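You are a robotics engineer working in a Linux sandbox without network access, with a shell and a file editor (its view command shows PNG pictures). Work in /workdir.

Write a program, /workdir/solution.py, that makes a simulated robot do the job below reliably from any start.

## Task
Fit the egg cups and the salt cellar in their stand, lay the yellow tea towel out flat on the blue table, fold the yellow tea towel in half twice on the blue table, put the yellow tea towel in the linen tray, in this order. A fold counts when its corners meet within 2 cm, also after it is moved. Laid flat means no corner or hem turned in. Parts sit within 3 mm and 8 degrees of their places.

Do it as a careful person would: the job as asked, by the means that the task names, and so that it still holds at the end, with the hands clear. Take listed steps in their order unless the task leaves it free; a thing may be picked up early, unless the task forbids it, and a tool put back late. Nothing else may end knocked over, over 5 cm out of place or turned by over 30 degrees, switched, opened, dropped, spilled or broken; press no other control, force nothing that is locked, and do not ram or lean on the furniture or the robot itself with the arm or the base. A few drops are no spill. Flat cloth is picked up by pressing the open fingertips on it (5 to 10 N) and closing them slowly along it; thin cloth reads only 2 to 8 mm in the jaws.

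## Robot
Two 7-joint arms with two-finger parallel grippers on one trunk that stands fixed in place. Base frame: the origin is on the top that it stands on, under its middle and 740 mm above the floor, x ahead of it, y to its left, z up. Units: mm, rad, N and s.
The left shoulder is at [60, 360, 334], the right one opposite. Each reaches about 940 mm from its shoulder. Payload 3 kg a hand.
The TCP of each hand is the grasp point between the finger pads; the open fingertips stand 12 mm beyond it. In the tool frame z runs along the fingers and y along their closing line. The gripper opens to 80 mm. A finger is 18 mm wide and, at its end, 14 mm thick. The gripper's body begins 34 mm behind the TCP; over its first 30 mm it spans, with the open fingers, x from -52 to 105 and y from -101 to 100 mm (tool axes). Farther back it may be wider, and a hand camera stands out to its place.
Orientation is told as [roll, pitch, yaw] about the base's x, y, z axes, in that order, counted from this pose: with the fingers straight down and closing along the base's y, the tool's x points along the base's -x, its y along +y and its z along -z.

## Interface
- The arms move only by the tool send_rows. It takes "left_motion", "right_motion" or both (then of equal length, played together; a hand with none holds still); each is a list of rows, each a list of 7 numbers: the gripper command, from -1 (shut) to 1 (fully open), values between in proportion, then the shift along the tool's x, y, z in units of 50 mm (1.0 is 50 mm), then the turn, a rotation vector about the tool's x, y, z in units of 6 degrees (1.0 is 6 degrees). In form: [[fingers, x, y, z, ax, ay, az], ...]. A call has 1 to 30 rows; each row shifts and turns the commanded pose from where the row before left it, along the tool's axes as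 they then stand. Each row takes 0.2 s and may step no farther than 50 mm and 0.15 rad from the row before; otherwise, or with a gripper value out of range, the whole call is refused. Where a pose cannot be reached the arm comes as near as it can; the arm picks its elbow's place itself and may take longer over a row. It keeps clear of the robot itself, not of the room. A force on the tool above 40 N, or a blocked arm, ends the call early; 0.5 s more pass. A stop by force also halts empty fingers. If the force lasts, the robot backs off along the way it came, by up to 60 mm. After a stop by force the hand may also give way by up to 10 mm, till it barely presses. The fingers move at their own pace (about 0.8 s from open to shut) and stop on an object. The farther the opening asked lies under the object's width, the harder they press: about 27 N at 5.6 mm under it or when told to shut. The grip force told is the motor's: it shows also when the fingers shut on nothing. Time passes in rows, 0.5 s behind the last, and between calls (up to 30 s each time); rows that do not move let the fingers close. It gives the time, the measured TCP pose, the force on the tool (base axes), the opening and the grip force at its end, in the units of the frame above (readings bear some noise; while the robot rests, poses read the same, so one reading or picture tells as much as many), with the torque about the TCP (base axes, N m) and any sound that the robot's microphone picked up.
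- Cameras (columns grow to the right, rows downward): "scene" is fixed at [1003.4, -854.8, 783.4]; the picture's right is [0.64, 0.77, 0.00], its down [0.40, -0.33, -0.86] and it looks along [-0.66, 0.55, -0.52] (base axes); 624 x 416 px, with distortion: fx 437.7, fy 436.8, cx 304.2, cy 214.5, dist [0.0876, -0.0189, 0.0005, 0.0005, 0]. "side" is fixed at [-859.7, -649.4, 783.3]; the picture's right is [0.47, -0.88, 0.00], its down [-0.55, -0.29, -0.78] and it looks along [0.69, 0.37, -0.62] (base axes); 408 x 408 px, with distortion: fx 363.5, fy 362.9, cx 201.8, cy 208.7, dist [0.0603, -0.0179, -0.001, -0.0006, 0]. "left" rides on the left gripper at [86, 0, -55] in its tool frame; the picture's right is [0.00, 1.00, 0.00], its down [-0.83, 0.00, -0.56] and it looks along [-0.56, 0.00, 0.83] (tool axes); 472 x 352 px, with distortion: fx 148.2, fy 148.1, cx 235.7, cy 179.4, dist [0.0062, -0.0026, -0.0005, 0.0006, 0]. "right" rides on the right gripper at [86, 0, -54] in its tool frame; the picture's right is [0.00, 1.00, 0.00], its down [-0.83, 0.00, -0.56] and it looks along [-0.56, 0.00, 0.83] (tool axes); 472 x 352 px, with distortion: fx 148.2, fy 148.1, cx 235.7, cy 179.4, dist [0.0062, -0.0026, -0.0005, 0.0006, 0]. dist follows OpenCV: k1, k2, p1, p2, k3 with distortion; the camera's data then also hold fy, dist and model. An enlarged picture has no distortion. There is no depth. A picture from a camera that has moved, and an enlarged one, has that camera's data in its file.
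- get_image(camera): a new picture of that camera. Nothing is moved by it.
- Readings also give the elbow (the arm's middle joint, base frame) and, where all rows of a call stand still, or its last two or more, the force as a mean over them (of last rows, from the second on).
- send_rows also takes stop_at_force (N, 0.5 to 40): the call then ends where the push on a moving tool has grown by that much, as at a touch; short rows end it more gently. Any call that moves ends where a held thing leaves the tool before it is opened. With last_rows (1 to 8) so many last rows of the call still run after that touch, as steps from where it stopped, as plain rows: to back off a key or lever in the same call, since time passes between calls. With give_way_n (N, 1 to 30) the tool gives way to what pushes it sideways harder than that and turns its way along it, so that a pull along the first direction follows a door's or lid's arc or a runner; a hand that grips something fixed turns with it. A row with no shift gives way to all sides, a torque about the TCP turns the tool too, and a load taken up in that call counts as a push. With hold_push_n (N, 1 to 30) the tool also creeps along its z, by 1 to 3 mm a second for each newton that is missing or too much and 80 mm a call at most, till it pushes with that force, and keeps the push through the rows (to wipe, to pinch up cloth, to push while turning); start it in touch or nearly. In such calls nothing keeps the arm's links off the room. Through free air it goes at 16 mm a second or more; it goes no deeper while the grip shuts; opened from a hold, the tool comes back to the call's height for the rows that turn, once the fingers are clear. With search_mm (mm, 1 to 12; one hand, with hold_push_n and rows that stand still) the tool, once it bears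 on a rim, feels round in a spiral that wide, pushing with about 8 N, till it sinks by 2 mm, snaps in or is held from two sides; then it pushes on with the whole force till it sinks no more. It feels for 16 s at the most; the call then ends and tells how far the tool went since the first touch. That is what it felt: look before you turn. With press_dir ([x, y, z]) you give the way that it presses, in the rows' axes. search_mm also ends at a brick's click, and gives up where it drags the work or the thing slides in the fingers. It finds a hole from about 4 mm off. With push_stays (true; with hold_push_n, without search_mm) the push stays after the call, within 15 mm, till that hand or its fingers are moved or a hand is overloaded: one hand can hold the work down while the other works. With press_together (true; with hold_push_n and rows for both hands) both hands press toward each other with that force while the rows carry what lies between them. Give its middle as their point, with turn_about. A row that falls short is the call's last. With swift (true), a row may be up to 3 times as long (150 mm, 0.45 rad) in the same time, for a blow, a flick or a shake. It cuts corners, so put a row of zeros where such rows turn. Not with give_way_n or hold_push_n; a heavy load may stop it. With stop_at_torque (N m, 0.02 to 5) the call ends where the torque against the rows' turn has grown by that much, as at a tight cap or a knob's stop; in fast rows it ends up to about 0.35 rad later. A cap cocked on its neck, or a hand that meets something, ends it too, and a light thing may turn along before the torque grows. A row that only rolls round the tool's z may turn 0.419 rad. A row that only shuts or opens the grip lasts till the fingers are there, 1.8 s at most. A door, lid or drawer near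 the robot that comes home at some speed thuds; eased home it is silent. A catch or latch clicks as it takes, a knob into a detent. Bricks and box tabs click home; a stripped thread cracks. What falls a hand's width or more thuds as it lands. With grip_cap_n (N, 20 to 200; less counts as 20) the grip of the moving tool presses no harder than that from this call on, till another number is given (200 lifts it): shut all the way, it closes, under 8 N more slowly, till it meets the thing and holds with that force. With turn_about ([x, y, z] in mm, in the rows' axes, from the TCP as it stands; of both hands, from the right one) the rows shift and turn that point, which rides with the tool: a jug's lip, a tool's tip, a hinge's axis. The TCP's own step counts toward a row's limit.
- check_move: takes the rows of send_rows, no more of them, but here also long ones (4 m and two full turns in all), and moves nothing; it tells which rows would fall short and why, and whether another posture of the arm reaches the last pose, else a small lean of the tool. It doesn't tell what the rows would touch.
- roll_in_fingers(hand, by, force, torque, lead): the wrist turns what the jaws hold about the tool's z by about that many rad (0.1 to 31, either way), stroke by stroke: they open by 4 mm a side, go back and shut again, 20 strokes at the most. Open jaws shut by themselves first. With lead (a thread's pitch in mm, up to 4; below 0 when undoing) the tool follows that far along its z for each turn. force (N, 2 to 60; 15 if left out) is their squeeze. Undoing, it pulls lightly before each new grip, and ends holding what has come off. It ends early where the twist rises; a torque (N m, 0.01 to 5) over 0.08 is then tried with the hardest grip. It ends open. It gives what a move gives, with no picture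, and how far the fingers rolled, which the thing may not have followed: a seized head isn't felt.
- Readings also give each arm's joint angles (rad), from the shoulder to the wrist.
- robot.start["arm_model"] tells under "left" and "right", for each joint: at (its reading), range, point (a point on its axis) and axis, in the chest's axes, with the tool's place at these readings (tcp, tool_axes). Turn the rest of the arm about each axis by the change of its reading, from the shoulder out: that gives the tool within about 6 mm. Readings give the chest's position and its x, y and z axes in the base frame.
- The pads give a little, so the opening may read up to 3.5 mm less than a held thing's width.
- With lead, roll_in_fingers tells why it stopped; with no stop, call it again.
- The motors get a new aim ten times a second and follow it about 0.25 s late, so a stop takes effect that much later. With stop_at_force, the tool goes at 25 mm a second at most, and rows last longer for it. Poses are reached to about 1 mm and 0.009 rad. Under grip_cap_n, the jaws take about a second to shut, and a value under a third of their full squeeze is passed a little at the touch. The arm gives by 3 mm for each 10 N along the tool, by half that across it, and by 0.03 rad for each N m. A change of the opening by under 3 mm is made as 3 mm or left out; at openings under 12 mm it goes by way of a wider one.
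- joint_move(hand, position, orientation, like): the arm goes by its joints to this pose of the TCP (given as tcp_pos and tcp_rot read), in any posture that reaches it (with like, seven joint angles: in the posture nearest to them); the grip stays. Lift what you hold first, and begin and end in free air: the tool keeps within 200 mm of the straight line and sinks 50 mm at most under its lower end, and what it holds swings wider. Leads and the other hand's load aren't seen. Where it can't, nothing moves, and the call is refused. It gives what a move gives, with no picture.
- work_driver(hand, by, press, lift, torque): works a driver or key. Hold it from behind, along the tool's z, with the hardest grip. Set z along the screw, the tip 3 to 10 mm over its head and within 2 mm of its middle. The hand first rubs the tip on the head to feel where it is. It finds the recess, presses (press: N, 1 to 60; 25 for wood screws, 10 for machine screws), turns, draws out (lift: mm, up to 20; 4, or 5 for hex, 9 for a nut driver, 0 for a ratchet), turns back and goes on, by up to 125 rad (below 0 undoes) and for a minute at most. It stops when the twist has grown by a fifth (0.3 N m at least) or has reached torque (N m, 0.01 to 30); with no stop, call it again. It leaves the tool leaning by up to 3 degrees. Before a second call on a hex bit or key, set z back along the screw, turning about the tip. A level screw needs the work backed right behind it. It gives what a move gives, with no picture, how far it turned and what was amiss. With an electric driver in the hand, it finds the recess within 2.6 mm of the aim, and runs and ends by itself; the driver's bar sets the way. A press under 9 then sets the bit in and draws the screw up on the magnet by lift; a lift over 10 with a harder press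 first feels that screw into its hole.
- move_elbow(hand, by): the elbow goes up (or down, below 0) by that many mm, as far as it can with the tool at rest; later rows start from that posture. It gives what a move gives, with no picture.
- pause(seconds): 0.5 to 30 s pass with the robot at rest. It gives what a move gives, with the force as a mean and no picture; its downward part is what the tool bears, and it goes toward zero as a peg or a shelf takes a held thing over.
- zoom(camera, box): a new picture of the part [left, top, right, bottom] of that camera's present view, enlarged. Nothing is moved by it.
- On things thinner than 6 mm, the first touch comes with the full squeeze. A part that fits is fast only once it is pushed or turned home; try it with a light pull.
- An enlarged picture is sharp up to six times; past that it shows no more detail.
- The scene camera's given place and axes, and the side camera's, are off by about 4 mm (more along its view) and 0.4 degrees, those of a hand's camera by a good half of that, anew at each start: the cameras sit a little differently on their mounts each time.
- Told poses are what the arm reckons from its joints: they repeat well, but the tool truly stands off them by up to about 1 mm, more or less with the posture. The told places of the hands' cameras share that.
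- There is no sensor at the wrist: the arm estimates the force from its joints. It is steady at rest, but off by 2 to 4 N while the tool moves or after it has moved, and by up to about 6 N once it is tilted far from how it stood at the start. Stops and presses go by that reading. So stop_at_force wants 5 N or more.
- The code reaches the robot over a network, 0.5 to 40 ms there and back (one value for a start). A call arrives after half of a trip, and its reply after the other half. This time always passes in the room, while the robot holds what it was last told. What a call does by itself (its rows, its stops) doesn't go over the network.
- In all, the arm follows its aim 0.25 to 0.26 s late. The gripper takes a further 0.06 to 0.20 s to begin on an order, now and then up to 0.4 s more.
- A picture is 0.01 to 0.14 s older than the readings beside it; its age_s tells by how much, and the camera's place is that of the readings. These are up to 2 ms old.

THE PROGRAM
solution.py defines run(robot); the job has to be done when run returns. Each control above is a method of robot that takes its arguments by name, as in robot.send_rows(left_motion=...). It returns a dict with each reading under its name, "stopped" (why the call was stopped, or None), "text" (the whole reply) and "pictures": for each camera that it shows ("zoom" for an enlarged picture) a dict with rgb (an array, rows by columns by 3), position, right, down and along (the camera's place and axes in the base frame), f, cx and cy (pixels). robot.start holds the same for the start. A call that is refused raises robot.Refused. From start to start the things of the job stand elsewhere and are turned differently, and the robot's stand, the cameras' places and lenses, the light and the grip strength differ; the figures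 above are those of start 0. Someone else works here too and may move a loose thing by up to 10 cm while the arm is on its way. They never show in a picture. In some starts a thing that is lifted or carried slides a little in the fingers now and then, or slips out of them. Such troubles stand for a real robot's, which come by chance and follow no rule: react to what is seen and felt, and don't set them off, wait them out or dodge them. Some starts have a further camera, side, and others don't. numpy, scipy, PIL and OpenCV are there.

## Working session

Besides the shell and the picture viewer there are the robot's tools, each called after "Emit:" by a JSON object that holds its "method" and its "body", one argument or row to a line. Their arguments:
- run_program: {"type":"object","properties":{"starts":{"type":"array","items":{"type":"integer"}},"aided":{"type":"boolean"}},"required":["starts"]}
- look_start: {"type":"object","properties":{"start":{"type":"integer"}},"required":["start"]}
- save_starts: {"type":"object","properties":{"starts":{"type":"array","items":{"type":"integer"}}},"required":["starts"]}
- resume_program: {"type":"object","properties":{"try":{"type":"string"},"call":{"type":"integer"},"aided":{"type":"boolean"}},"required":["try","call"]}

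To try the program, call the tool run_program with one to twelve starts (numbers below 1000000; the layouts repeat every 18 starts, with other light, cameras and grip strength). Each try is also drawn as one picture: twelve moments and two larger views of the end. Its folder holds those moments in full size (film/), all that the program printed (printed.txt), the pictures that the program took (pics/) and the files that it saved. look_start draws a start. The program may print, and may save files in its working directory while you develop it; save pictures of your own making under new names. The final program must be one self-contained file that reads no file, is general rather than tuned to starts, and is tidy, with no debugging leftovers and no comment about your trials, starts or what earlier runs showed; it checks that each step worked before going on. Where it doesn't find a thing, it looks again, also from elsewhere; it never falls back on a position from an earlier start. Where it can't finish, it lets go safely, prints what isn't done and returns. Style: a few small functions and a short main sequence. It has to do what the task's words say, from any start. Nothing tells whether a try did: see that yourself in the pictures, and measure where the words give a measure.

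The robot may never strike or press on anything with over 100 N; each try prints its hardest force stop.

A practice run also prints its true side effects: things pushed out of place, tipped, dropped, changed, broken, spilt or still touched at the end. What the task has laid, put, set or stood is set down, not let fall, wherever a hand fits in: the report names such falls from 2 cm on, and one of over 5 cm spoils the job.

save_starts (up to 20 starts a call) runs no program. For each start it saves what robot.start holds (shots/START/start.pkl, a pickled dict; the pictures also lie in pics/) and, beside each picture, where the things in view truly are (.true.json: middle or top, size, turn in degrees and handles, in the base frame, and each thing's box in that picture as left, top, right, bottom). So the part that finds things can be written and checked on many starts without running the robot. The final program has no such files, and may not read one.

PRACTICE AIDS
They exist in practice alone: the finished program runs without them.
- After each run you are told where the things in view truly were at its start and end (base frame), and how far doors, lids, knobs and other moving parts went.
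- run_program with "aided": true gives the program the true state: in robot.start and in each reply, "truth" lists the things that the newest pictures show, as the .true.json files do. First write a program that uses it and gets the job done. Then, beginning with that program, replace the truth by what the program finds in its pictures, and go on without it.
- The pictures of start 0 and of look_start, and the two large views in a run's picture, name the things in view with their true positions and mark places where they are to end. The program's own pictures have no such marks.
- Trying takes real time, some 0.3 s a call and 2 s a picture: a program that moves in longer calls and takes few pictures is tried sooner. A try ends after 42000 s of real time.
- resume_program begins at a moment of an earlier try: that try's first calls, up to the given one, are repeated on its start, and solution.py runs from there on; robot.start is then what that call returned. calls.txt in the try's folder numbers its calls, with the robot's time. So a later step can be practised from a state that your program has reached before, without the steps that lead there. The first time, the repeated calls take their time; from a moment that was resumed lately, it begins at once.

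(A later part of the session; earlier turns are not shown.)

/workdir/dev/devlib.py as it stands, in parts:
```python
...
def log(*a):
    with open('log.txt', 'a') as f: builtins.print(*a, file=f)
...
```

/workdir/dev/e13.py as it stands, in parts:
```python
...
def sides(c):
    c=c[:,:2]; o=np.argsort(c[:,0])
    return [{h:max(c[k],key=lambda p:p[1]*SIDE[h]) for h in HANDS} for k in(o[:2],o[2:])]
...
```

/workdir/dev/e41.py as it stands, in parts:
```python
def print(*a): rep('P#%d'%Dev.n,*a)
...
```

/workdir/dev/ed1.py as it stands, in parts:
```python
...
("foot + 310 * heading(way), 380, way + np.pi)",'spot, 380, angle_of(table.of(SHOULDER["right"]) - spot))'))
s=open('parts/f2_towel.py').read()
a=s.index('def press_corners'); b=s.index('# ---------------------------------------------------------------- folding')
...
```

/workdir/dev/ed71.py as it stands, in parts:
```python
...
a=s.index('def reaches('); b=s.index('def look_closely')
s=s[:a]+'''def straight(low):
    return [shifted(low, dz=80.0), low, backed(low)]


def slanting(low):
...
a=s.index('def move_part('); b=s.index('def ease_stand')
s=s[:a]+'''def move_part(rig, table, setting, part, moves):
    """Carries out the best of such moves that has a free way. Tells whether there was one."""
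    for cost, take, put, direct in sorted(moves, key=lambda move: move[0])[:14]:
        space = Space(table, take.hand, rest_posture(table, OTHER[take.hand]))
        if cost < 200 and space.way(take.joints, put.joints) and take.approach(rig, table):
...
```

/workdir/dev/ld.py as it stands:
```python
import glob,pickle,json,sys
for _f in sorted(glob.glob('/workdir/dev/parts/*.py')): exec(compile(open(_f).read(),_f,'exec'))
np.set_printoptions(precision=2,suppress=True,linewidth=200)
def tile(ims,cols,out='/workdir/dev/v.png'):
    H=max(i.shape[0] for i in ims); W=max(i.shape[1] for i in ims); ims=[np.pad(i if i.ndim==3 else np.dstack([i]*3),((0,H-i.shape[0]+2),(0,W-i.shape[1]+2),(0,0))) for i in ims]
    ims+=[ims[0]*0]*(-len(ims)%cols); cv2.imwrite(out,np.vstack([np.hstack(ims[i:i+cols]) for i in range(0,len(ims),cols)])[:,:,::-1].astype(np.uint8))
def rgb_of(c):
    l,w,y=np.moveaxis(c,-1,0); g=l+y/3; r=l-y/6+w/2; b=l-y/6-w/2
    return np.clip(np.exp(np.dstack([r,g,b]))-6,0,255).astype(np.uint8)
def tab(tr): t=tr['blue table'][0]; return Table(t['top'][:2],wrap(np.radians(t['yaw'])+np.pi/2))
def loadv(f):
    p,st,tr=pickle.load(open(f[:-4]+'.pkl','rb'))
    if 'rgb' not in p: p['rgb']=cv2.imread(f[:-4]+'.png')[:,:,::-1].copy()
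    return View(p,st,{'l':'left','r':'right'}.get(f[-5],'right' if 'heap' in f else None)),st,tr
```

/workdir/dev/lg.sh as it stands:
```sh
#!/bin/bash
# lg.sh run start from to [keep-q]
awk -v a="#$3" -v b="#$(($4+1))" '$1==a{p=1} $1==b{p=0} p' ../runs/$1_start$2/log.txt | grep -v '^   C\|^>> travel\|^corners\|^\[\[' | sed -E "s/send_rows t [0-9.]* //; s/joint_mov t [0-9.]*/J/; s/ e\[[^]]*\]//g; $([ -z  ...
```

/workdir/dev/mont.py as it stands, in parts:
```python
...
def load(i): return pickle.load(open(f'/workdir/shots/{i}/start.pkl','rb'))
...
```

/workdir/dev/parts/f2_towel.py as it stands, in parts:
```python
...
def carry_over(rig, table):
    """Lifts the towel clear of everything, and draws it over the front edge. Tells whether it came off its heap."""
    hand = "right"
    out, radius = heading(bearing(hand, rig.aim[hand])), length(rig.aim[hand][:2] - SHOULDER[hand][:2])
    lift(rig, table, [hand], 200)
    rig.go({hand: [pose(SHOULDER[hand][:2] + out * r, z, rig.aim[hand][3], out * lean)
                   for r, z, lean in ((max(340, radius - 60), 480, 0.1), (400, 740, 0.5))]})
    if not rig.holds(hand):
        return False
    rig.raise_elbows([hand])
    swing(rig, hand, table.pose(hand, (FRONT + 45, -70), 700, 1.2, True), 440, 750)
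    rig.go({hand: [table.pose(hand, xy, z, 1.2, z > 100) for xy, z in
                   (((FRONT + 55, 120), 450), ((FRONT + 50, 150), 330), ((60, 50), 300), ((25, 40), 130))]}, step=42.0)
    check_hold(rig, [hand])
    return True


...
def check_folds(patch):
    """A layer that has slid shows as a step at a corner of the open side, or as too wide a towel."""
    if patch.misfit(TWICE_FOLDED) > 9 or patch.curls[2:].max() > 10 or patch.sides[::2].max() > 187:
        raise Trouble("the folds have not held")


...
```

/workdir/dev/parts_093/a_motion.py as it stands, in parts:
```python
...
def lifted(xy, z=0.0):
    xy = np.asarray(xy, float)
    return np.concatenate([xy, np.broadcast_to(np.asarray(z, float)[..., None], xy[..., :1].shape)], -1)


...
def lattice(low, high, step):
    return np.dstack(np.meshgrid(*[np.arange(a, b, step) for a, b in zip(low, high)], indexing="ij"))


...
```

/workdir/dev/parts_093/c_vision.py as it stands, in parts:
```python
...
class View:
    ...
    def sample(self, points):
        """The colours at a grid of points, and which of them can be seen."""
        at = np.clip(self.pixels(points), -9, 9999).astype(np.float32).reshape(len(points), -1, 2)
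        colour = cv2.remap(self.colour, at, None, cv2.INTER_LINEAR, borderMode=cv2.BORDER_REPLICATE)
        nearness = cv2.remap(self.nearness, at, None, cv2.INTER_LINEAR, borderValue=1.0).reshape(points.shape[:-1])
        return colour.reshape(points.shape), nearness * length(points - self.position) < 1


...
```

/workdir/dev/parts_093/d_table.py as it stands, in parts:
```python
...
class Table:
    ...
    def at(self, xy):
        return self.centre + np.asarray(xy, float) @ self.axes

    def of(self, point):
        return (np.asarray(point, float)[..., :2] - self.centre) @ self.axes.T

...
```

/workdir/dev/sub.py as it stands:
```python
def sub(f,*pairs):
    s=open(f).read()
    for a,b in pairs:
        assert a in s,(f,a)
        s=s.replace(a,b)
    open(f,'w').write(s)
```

View /workdir/dev/v.png

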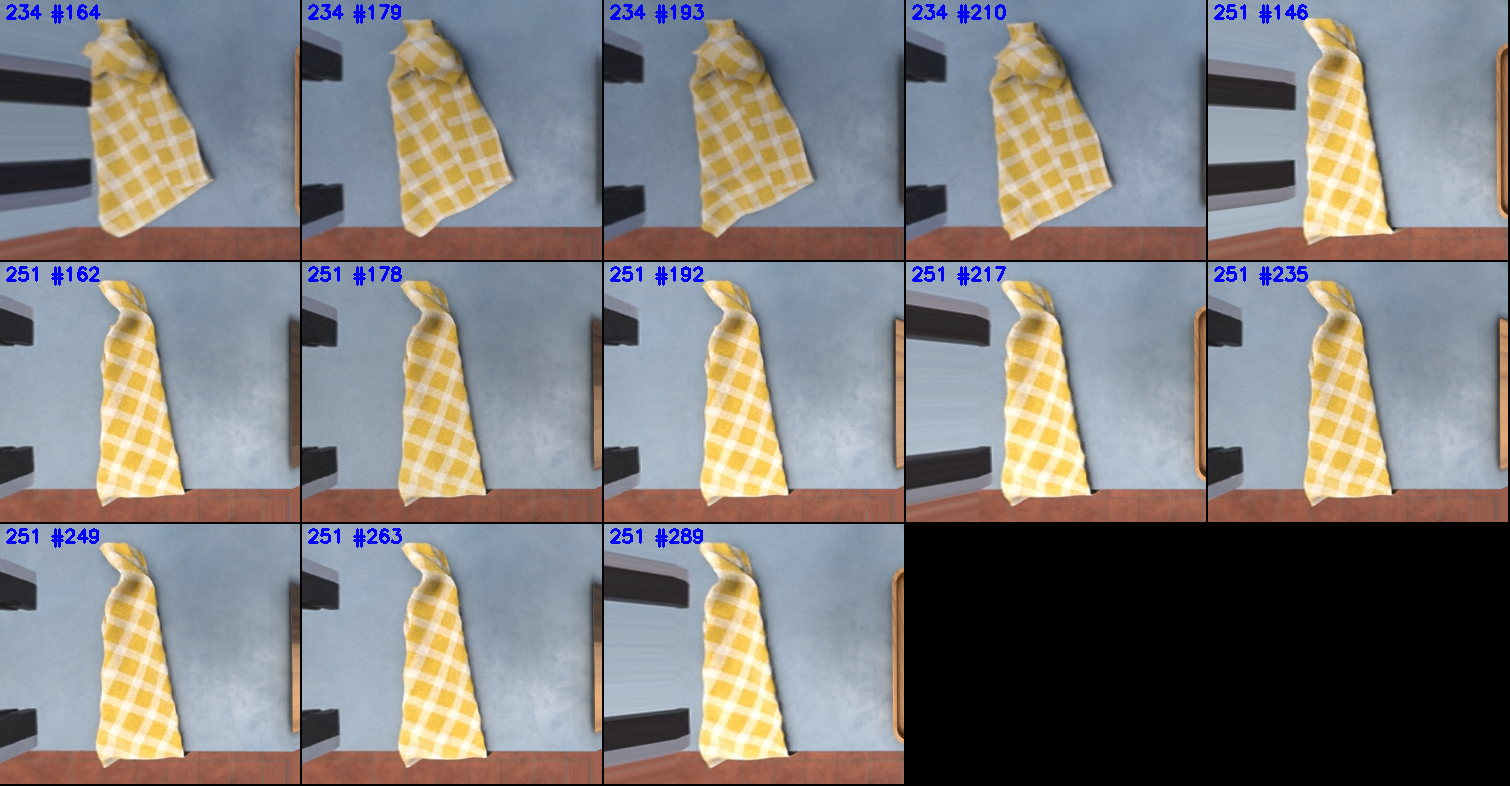

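```bash
cd /workdir/dev; python3 - <<'E'
import re,glob
for d in sorted(glob.glob('/workdir/runs/0[789]*_start*/log.txt')):
    L=open(d).read()
    out=[]
    for m in re.finditer(r'\ntip \[(-?\d+),(-?\d+)\]\nREP e(\d+) a(\d+).*?REP ptip (\S+)',L,re.S):
        x=int(m[1])
        if x>=360 or x<20: out.append('(%s,%s a%s %s)'%(m[1],m[2],m[4],m[5]))
    if out: print(d[14:26],*out)
E
```

```text
077_start180 (372,36 a63 l2.5/17) (372,168 a96 l2.5/23)
077_start181 (372,182 a64 l2.5/17) (372,88 a100 l1.8/25) (6,-142 a118 l2.8/25)
077_start183 (372,170 a96 l2.5/28) (372,124 a155 l2.2/30) (18,-144 a95 l2.5/38)
077_start184 (368,220 a97 l2.6/18)
077_start185 (372,144 a93 l2.4/27) (18,128 a65 l2.7/29)
077_start186 (372,146 a106 l2.7/20)
077_start187 (372,88 a108 l2.5/35)
077_start189 (372,126 a109 lX) (372,128 a141 l3.0/39) (372,46 a111 l4.2/38) (370,188 a95 l2.7/27) (372,200 a141 l2.7/27)
077_start190 (372,156 a111 lX) (372,162 a105 l2.9/14) (-38,326 a101 l2.9/22)
077_start191 (372,160 a73 l2.4/31)
079_start192 (372,132 a125 l2.5/20) (0,-110 a125 l6.0/14)
079_start193 (372,152 a104 lX) (372,144 a115 lX) (372,142 a116 l2.2/41)
079_start194 (10,344 a98 l2.7/40) (-12,-124 a116 l2.0/41)
079_start195 (372,108 a137 lX) (372,32 a102 lX) (372,32 a95 lX) (372,32 a101 lX)
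079_start196 (372,164 a96 l3.0/23)
079_start197 (372,166 a100 l3.4/22) (-50,-104 a83 l4.0/21)
079_start198 (372,116 a123 l2.5/24) (-38,310 a99 l2.3/33)
079_start199 (372,154 a108 lX) (372,162 a103 l2.0/36)
079_start203 (372,162 a110 lX) (368,154 a112 l2.4/15)
079_start208 (372,126 a110 l2.4/33)
087_start202 (366,196 a123 lX) (366,190 a135 lX) (366,190 a133 lX) (366,190 a132 lX) (366,190 a135 l2.4/16)
087_start204 (366,178 a106 l1.8/42)
087_start205 (366,134 a102 l2.8/14)
087_start206 (366,158 a135 lX) (366,148 a121 l2.0/37)
087_start207 (366,148 a113 l4.0/21)
087_start209 (366,126 a139 l2.0/39)
087_start210 (366,172 a129 l2.2/35) (366,202 a115 l2.8/25)
087_start212 (364,70 a108 lX) (366,40 a98 l4.0/29)
087_start213 (362,156 a125 l1.9/16)
087_start217 (366,154 a122 l2.7/43) (-14,-136 a114 l2.4/43)
087_start219 (366,160 a124 l3.4/31)
088_start204 (366,156 a123 lX) (366,152 a125 l1.6/43)
088_start205 (366,112 a122 l2.5/22)
088_start215 (366,170 a125 lX) (366,166 a132 lX) (366,170 a128 l2.0/16)
088_start216 (366,124 a136 l1.9/34)
088_start220 (366,166 a112 l1.9/16)
088_start226 (366,128 a138 l2.3/33)
088_start227 (366,156 a118 lX) (366,162 a106 lX) (366,162 a101 lX) (366,166 a109 l2.2/18)
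088_start229 (366,30 a109 l2.9/17)
088_start231 (366,130 a154 l1.6/30)
088_start235 (366,122 a149 lX) (366,122 a155 l1.9/44)
093_start234 (366,98 a165 lX) (366,70 a171 lX) (366,-8 a117 lX) (366,74 a175 lX)
093_start237 (366,182 a118 lX) (366,178 a123 lX) (366,180 a118 l2.2/27)
093_start239 (366,182 a110 l2.8/21)
093_start242 (366,140 a121 l2.5/33) (366,74 a129 l1.9/24)
093_start243 (366,194 a101 lX) (366,198 a108 l2.2/43)
093_start246 (366,164 a91 lX) (366,162 a103 l8.2/20)
093_start247 (366,148 a107 lX) (366,148 a132 l3.0/12)
093_start251 (366,168 a106 lX) (366,170 a111 lX) (366,172 a102 lX) (366,172 a105 lX) (366,172 a108 lX) (366,172 a105 lX) (366,172 a105 lX) (366,172 a109 lX) (-36,24 a72 l2.6/22)
093_start253 (366,126 a131 l2.4/26) (366,208 a111 l2.6/20)
```

```bash
cd /workdir/dev; python3 - <<'E'
from ld import *
import re
for d in sorted(glob.glob('/workdir/runs/0[89]*_start*/')):
    try: L=open(d+'log.txt').read()
    except: continue
    m=re.search(r'REP pfet r\d',L)
    if not m: continue
    n=re.findall(r'(s\d+__l)\n',L[m.start():])
    if not n: continue
    p,st,tr=pickle.load(open(d+n[0]+'.pkl','rb')); T=tab(tr); c=np.array(tr['yellow tea towel'][0]['own_corners']); c=np.c_[T.of(c),c[:,2]]
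    s=int(d.split('start')[1][:-1])%18; S='A' if s in(2,4,6,8,11,13,16,17) else 'B' if s in (0,5,7,15) else 'C'
    e=c[:,0]-np.minimum(c[:,2],0); o=np.argsort(-e)
    sp=re.findall(r'REP span (\d+)',L[m.start():])[:2]
    print(d[14:26],S,e[o].astype(int),c[o[0],1].astype(int),sp)
E
```

```text
087_start202 A [480 347  38 -16] 164 ['526', '476']
087_start204 A [447 377 -14 -27] 167 ['580', '468']
087_start205 B [373 251  -5  -8] 115 ['580', '458']
087_start206 A [384 294  23  11] 149 ['580', '453']
087_start207 C [423 363  39  14] 77 ['494', '580']
087_start209 A [403 297  25 -15] 89 ['473', '536']
087_start210 C [399 331  -8 -19] 156 ['580', '454']
087_start212 C [341 152   7 -21] 122 ['580', '458']
087_start213 B [414 293 -12 -26] 104 ['562', '480']
087_start217 C [443 359   4 -26] 137 ['559', '375']
087_start219 C [434 347  12 -43] 127 ['561', '467']
087_start221 B [428 357  38  34] 73 ['489', '580']
088_start204 A [444 374   8   7] 120 ['566', '479']
088_start205 B [375 231  49  16] 102 ['579', '428']
088_start212 C [315 133  18 -47] 97 ['566', '450']
088_start215 A [448 372  48 -30] 131 ['457', '573']
088_start216 B [427 333  18 -53] 90 ['486', '567']
088_start218 A [357 267   3 -23] 138 ['580', '466']
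088_start220 A [486 350  30  -5] 163 ['514', '580']
088_start226 C [387 318  24  14] 104 ['580', '441']
088_start227 A [456 307  -5 -19] 124 ['551', '479']
088_start229 A [372 271  72   2] 29 ['580', '465']
088_start231 B [448 272  91 -45] 65 ['487', '580']
088_start235 C [451 333  21  18] 112 ['496', '580']
093_start234 B [418 304  44  12] 21 ['544', '580']
093_start236 A [326 321  18 -35] 156 ['580', '473']
093_start237 C [432 376  -7  -9] 171 ['580', '457']
093_start239 B [436 368  35 -94] 65 ['475', '473']
093_start242 A [475 343  13 -25] 78 ['425', '580']
093_start243 C [450 309  21 -19] 180 ['530', '558']
093_start246 C [537 395  72 -16] 73 ['481', '580']
093_start247 A [432 334  60   3] 123 ['580', '463']
093_start250 A [331 258 -13 -22] 154 ['580', '490']
093_start251 A [522 387  49 -39] 174 ['557', '465']
093_start253 C [420 316  14 -67] 106 ['449', '510']
```

```bash
cd /workdir/dev; python3 - <<'E'
from sub import sub
sub('parts/f2_towel.py',('((60, 50), 300), ((25, 40), 130)','((60, 50), 390), ((25, 40), 130)'),('patch.sides[::2].max() > 187','patch.sides[::2].max() > 186'))
E
./lg.sh 093 250 1 42 "" 170; ./lg.sh 093 250 175 230 "" 170 | grep -v '^>>'
```

```text
#1 J l [129 379 399 -90 0.2 -0.0] F[1,0,0] w79.9/0.1 
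#2 J r [151 -189 379 -165 -0.1 -0.0] F[0,-1,-1] w79.9/0.1 
#3 s01_survey_parts_r
REP survey #3 t7 True stand [3,-2] seated 0 c3 c3 c1 c2 s0
>> ease_stand
eased [0.0 0.0]
>> move_part
options [('r', np.float64(0.4), np.float64(0.4), 33, 6, True), ('r', np.float64(0.2), np.float64(0.2), 20, 19, True), ('r', np.float64(0.2), np.float64(0.2), 23, 18, True
#4 J r [76 -388 124 44 16 16] F[2,-1,-1] w79.9/0.0 
>> take_part
>> look_closely
#6 s02_look_closely_r
close [-0.8,3.3] [-1.0,-3.1]
#7 r [86 -380 86 44 16 16] F[1,-2,0] w65.9/0.1 
#8 r [99 -367 45 44 16 16] F[1,-1,-2] w65.9/0.1 
#9 r [98 -368 45 44 16 16] F[1,-1,-1] w43.3/41 
#10 r [78 -386 119 44 16 16] F[0,0,-2] w11.8/0.0 stopped in row 5 (right hand): the held thing left the tool; the commanded pose is now the
#11 r [75 -388 124 44 16 16] F[0,0,-2] w0.0/32 
REP P#11 Looking again, because the part is not in the fingers
>> survey_parts
#12 J r [150 -189 380 194 -0.1 -0.0] F[1,-1,-2] w0.0/32 
#13 s03_survey_parts_r
#14 J r [85 -451 379 134 -0.1 0.2] F[0,-1,-1] w0.0/32 
#15 s04_survey_parts_r
#16 J r [-101 53 380 254 0.0 0.1] F[1,0,-1] w0.0/32 
#17 s05_survey_parts_r
#18 J r [-30 -850 460 239 0.1 0.2] F[0,-2,-2] w0.0/32 
#19 J l [-40 176 380 -90 0.4 -0.1] F[1,1,1] w79.9/0.0 
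#20 s06_survey_parts_l
#21 J l [85 264 379 -120 -0.2 -0.2] F[1,1,1] w79.9/0.0 
#22 s07_survey_parts_l
#23 J l [129 380 400 -90 -0.1 -0.2] F[1,0,0] w79.9/0.0 
#24 J r [83 -51 379 -135 0.1 -0.2] F[0,-1,-1] w0.0/32 
#25 s08_survey_parts_r
#26 J r [148 -327 379 164 0.2 0.2] F[0,-1,-2] w0.0/32 
#27 s09_survey_parts_r
#28 s10_survey_parts_s
#29 s11_survey_parts_s
REP survey #29 t100 True stand [1,-1] seated 0 c3 c2 c3 s1 cL7
>> pick_up_fallen
#30 J r [178 -286 149 330 -14 8.5] F[-1,-1,-1] w0.0/32 
#32 r [178 -286 149 -30 -14 8.5] F[-1,-1,-1] w79.9/0.1 
#33 s12_pick_up_fallen_r
#34 r [136 -354 150 -30 -14 9.2] F[-2,1,-2] w79.9/0.0 
#35 s13_pick_up_fallen_r
REP lie cup [121,-339] 0.72 err [0,-1,6] h22 rise 7/7
REP lie cup [121,-339] 0.71 err [0,-1,6] h22 rise 7/7
>> move_part
options [('r', np.float64(0.8), np.float64(0.5), 26, 12, False), ('l', np.float64(0.8), np.float64(0.5), 33, 10, False), ('r', np.float64(0.2), np.float64(0.2), 15, 7, Fa
#36 J r [174 -281 106 48 -30 -34] F[0,-2,0] w79.9/0.0 
>> take_part
#38 r [154 -302 59 47 -30 -33] F[1,-1,-1] w65.9/0.1 
#39 r [152 -304 57 47 -30 -33] F[0,0,2] w65.9/0.2 stopped in row 1 (right hand): the force on the tool changed by as much as was asked; the 
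REP P#39 Looking again, because the fingers met something on their way to an egg cup
#40 r [152 -304 56 47 -30 -33] F[0,-1,4] w65.9/0.0 
#41 r [193 -258 135 47 -30 -33] F[0,-1,-1] w65.9/0.1 
>> survey_parts
#42 J r [148 -327 380 164 0.1 0.3] F[1,-1,-2] w65.9/0.1 
#175 J r [148 -328 380 164 -0.0 0.3] F[-1,-1,0] w34.0/0.0 
#176 s52_survey_parts_r
#177 J r [151 -188 380 194 0.1 -0.1] F[-1,-1,-2] w34.0/0.1 
#178 s53_survey_parts_r
REP survey #178 t492 True stand [2,-1] seated 4 cL5
#179 J r [165 -272 150 344 -16 4.5] F[-1,-1,-2] w34.0/0.0 
#181 r [165 -272 150 -15 -16 4.5] F[-1,-1,-2] w79.9/0.0 
#182 s54_pick_up_fallen_r
#183 r [143 -350 149 -15 -16 4.7] F[0,0,0] w79.9/0.1 
#184 s55_pick_up_fallen_r
REP lie cup [123,-339] 0.75 err [2,-1,4] h22 rise 9/7
REP lie cup [123,-339] 0.75 err [2,-1,4] h23 rise 10/7
options [('l', np.float64(0.8), np.float64(0.5), 74, 9, False), ('r', np.float64(0.8), np.float64(0.5), 70, 14, False), ('r', np.float64(0.8), np.float64(0.9), 70, 19, Fa
#185 J r [-28 -849 459 -120 0.0 -0.2] F[0,-1,-2] w79.9/0.0 
#186 J l [174 -280 105 48 -30 -34] F[1,1,-2] w79.9/0.0 
#188 l [155 -302 57 48 -30 -34] F[1,1,-2] w65.9/0.1 
#189 l [144 -317 45 48 -29 -34] F[-1,0,-2] w65.9/0.1 stopped in row 1 (left hand): the force on the tool changed by as much as was asked; the c
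REP P#189 Looking again, because the fingers met something on their way to an egg cup
#190 l [144 -316 45 48 -29 -34] F[0,0,-2] w65.9/0.1 
#191 l [183 -270 124 48 -29 -34] F[0,1,-3] w65.9/0.0 
#192 J l [129 380 400 -90 0.0 0.0] F[1,3,1] w65.9/0.0 
#193 J r [83 -52 379 -135 0.1 0.3] F[0,0,-2] w79.9/0.0 
#194 s56_survey_parts_r
#195 J r [148 -328 380 164 -0.0 0.3] F[-1,-1,-1] w79.9/0.0 
#196 s57_survey_parts_r
#197 J r [150 -188 380 194 -0.0 -0.3] F[0,0,-2] w79.9/0.1 
#198 s58_survey_parts_r
REP survey #198 t544 True stand [2,-1] seated 4 cL5
#199 J r [165 -272 150 344 -16 4.6] F[-2,0,-1] w79.9/0.0 
#201 r [165 -272 150 -15 -16 4.6] F[-2,0,-2] w79.9/0.1 
#202 s59_pick_up_fallen_r
#203 r [144 -350 150 -15 -16 4.7] F[-1,0,-1] w79.9/0.0 
#204 s60_pick_up_fallen_r
REP lie cup [123,-339] 0.76 err [2,-1,6] h23 rise 9/7
REP lie cup [123,-339] 0.76 err [2,-1,6] h22 rise 9/7
options [('r', np.float64(0.8), np.float64(0.5), 52, 14, False), ('l', np.float64(0.8), np.float64(0.5), 79, 10, False), ('r', np.float64(0.8), np.float64(0.8), 52, 18, F
#205 J r [173 -279 107 48 -30 -34] F[0,0,0] w79.9/0.1 
#207 r [155 -302 58 49 -30 -34] F[1,1,-1] w65.9/0.1 
#208 r [145 -314 44 48 -29 -34] F[1,0,-1] w65.9/0.0 stopped in row 1 (right hand): the force on the tool changed by as much as was asked; the 
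REP P#208 Looking again, because the fingers met something on their way to an egg cup
#209 r [145 -313 44 48 -30 -34] F[-1,0,2] w65.9/0.0 
#210 r [185 -267 123 48 -30 -34] F[0,0,-2] w65.9/0.0 
#211 J r [-30 -850 460 -120 0.0 0.0] F[0,0,-2] w65.9/0.1 
#212 J l [84 264 379 -120 0.1 0.2] F[1,1,-1] w65.9/0.0 
#213 s61_survey_parts_l
#214 J l [129 380 399 -90 -0.2 -0.4] F[1,0,0] w65.9/0.1 
#215 J r [83 -50 379 -135 -0.1 -0.2] F[-2,-1,-1] w65.9/0.0 
#216 s62_survey_parts_r
#217 J r [148 -327 380 164 -0.1 0.4] F[0,-1,-2] w65.9/0.1 
#218 s63_survey_parts_r
REP survey #218 t588 True stand [2,-2] seated 4 cL5
#219 J r [165 -272 150 344 -16 4.5] F[-2,0,-1] w65.9/0.0 
#221 r [165 -272 150 -15 -16 4.5] F[-2,0,-1] w79.9/0.0 
#222 s64_pick_up_fallen_r
#223 r [144 -350 150 -15 -16 4.7] F[-1,-1,-1] w79.9/0.0 
#224 s65_pick_up_fallen_r
REP lie cup [123,-339] 0.76 err [2,-1,5] h23 rise 10/7
REP lie cup [123,-339] 0.76 err [2,-1,6] h22 rise 10/7
options [('r', np.float64(0.8), np.float64(0.5), 57, 15, False), ('l', np.float64(0.8), np.float64(0.5), 81, 9, False), ('r', np.float64(0.8), np.float64(0.9), 57, 24, Fa
#225 J r [144 -377 121 14 -36 -4.6] F[-2,1,-2] w79.9/0.0 
#226 J r [174 -280 107 49 -29 -34] F[-1,-1,-1] w79.9/0.0 
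#228 r [154 -302 58 49 -30 -34] F[0,0,-1] w65.9/0.1 
#229 r [145 -313 44 48 -29 -34] F[0,-1,0] w65.9/0.0 stopped in row 1 (right hand): the force on the tool changed by as much as was asked; the 
REP P#229 Looking again, because the fingers met something on their way to an egg cup
#230 r [145 -313 44 48 -30 -34] F[0,-1,1] w65.9/0.0 
```

```bash
cd /workdir/dev; python3 - <<'E'
from ld import *
d='/workdir/runs/093_start250/'
ims=[]
for f in ('s13_pick_up_fallen_r','s55_pick_up_fallen_r','s60_pick_up_fallen_r'):
    v,st,tr=loadv(d+f+'.png'); T=tab(tr); print(f)
    for k,ts in tr.items():
        for t in ts:
            c=t.get('middle') or t.get('top')
            if c and any(w in k for w in('cup','salt','stand')): print('  ',k,T.of(c).round(),c[2],{a:b for a,b in t.items() if a in('yaw','tilt','size')})
    g=lattice((40,-440),(280,-200),0.5); im=rgb_of(v.sample(lifted(T.at(g),20.))[0]).copy()
    for p in ((152,-304),(145,-314)): k=((np.array(p)-(40,-440))/.5).astype(int); cv2.circle(im,(int(k[1]),int(k[0])),3,(255,0,0),-1)
    ims.append(im)
tile(ims,3)
E
grep -E '^#(39|189|208) ' ../runs/093_start250/log.txt; grep -n -A1 -E '^ *(39|189) ' ../runs/093_start250/calls.txt | cut -c1-300
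```

```text
s13_pick_up_fallen_r
s55_pick_up_fallen_r
s60_pick_up_fallen_r
#39 send_rows t 146.7 r [152.0 -304.5 57.0 47.7 -30.5 -33.5] F[0,0,2] w65.9/0.2 q[-0.56,0.36,0.61,2.56,-0.81,1.13,-0.07] e[234,-415,605] stopped in row 1 (right hand): the force on the tool changed by as much as was asked; the 
#189 send_rows t 521.0 l [144.2 -317.1 45.0 48.4 -29.3 -34.7] F[-1,0,-2] w65.9/0.1 q[0.89,1.37,0.46,0.81,0.44,0.81,1.51] e[235,84,324] stopped in row 1 (left hand): the force on the tool changed by as much as was asked; the c
#208 send_rows t 567.1 r [145.0 -314.5 44.0 48.7 -29.7 -34.7] F[1,0,-1] w65.9/0.0 q[0.53,0.35,-0.44,2.62,-0.52,0.87,-0.3] e[233,-300,605] stopped in row 1 (right hand): the force on the tool changed by as much as was asked; the 
39:39 146.7 s send_rows
40-40 147.4 s send_rows
--
189:189 521.0 s send_rows
190-190 521.7 s send_rows
```

View /workdir/dev/v.png

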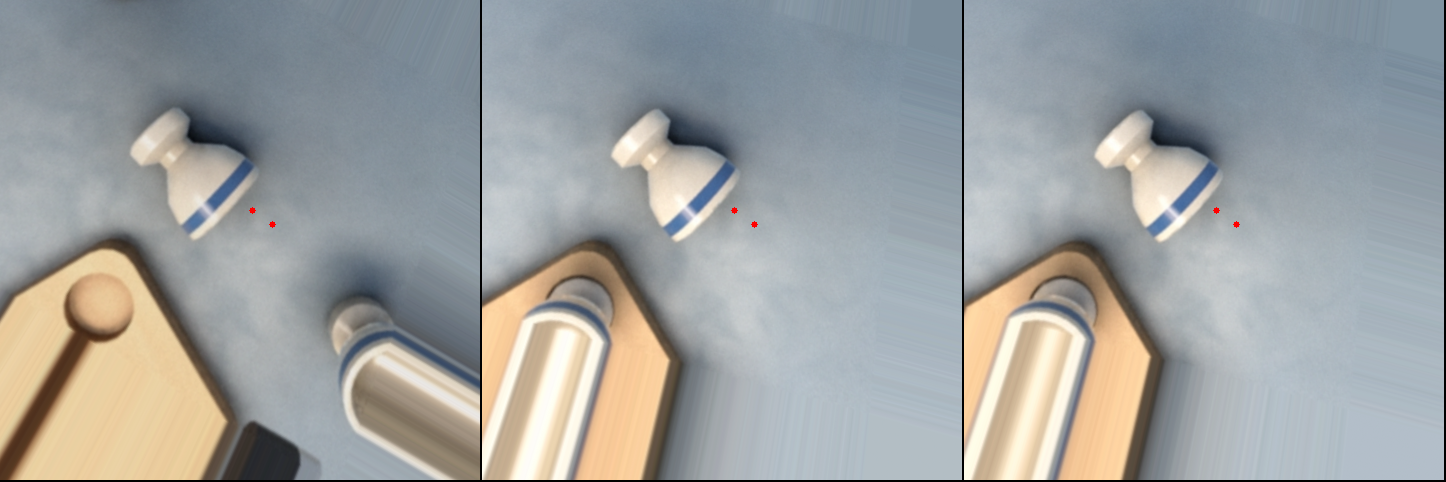

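```bash
cd /workdir/dev; cat cupdev.py; grep -l 'left the tool' ../runs/*_start*/log.txt | while read f; do n=$(grep -c 'part is not in the fingers' $f); [ $n -gt 0 ] && echo -n "$(echo $f | sed 's/.*runs.//; s/_start/:/; s/.log.txt//')x$n "; done; ls e*.py | tr '\n' ' '
```

```text
def truth_of(kind): return np.array([t['centre'] for t in Dev.truth['banded egg cup' if kind is CUP else 'blue salt cellar']])
def true_stand(): t=Dev.truth['egg cup stand'][0]; return np.array(t['centre'][:2]),np.radians(t['yaw'])
def perr(kind,xy): P=truth_of(kind)[:,:2]; return (nearest(P,xy)-xy)
def F1(a): return str(np.round(np.asarray(a,float),1).tolist()).replace(' ','')
def w_sp(st,rig,T,*a):
    rep('survey #%d t%d'%(Dev.n,rig.state['t']),st.whole,'stand',S(st.stand[0]-true_stand()[0]),'seated',len(st.seated),*['%s%d'%(('c' if p.kind is CUP else 's')+'L'*(p.lie is not None),length(perr(p.kind,p.xy))) for p in st.loose+st.fallen])
watch('survey_parts',w_sp)
watch('look_closely',lambda r,rig,h,p,reach: log('close',F1(perr(p.kind,r)),F1(r-p.xy)))
watch('take_part',lambda r,rig,p,re: log('took',re.hand,'cost',int(re.cost),'w',rig.width(re.hand)))
watch('round_edge',lambda r,v,g,reach,z,rad,*a: log('edge',rad,F1(r-g),'true',F1(nearest(holes_of(true_stand(),CUP if rad>15 else SALT),r)-r if z==STAND_TOP else perr(CUP if rad>15 else SALT,r))))
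watch('refit_stand',lambda r,rig,h,st: log('refit',F1(st.stand[0]-true_stand()[0]),F1(np.degrees(wrap(st.stand[1]-true_stand()[1],0,np.pi/2)))))
def w_seat(r,rig,st,kind,re):
    P=truth_of(kind); k=np.argmin(length(P[:,:2]-re.low[:2])); rep('seat #%d'%Dev.n,re.hand[0],'p%.1f'%length(re.low[4:]),len(st.seated),'off %.0f z%d'%(length(holes_of(true_stand(),kind)-P[k,:2]).min(),P[k,2]))
watch('seat_part',w_seat)
watch('set_down',lambda r,rig,h,kind,low: rep('set_down #%d'%Dev.n,h[0],'p%.1f'%length(low[4:])))
watch('ease_stand',lambda r,rig,T,st: log("eased",T.eased))
_mp=move_part
def move_part(rig,T,st,part,moves):
    moves=sorted(moves,key=lambda m:m[0]); log('options',[(t.hand[0],round(length(t.low[4:]),1),round(length(p.low[4:]),1),int(min(t.cost,999)),int(min(p.cost,999)),d) for c,t,p,d in moves[:6]])
    r=_mp(rig,T,st,part,moves)
    if not r: rep('no move',S(T.of(part.xy)))
    return r
watch('move_part'); watch('pick_up_fallen')
_fl=Kind.fit_lying
def fit_lying(self,V,g):
    l,s=_fl(self,V,g); t=min(Dev.truth['banded egg cup' if self is CUP else 'blue salt cellar'],key=lambda t:length(t['centre']-l[:3]))
    rep('lie',self.name[-3:],S(Dev.table.of(l)),'%.2f'%s,'err',S(l[:3]-t['centre']),'h%d'%np.degrees(wrap(l[3]-np.radians(t['yaw']+90),0,np.pi)),'rise %d/%d'%(np.degrees(l[4]),90-t['tilt'])); return l,s
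Kind.fit_lying=fit_lying
watch('travel',lambda r,*a: r or log('NO WAY'))
def print(*a): rep('P#%d'%Dev.n,*a)
028:13x1 046:137x1 046:141x1 051:147x6 051:149x1 051:151x1 051:155x6 057:166x1 065:171x1 065:174x1 077:183x1 077:186x2 077:187x1 077:188x3 077:189x1 077:190x2 079:192x3 079:194x2 079:197x1 087:204x2 087:209x1 087:212x4 088:215x1 088:216x2 088:227x2 088:235x2 093:240x1 093:250x1 093:253x4 e1.py e10.py e11.py e12.py e13.py e14.py e15.py e16.py e17.py e18.py e19.py e2.py e20.py e21.py e22.py e23.py e24.py e25.py e26.py e27.py e28.py e29.py e3.py e30.py e31.py e32.py e33.py e34.py e35.py e36.py e37.py e38.py e39.py e4.py e40.py e41.py e42.py e43.py e45.py e46.py e47.py e48.py e49.py e5.py e50.py e51.py e52.py e53.py e54.py e6.py e7.py e8.py e9.py ed1.py ed70.py ed71.py ed86.py 
```

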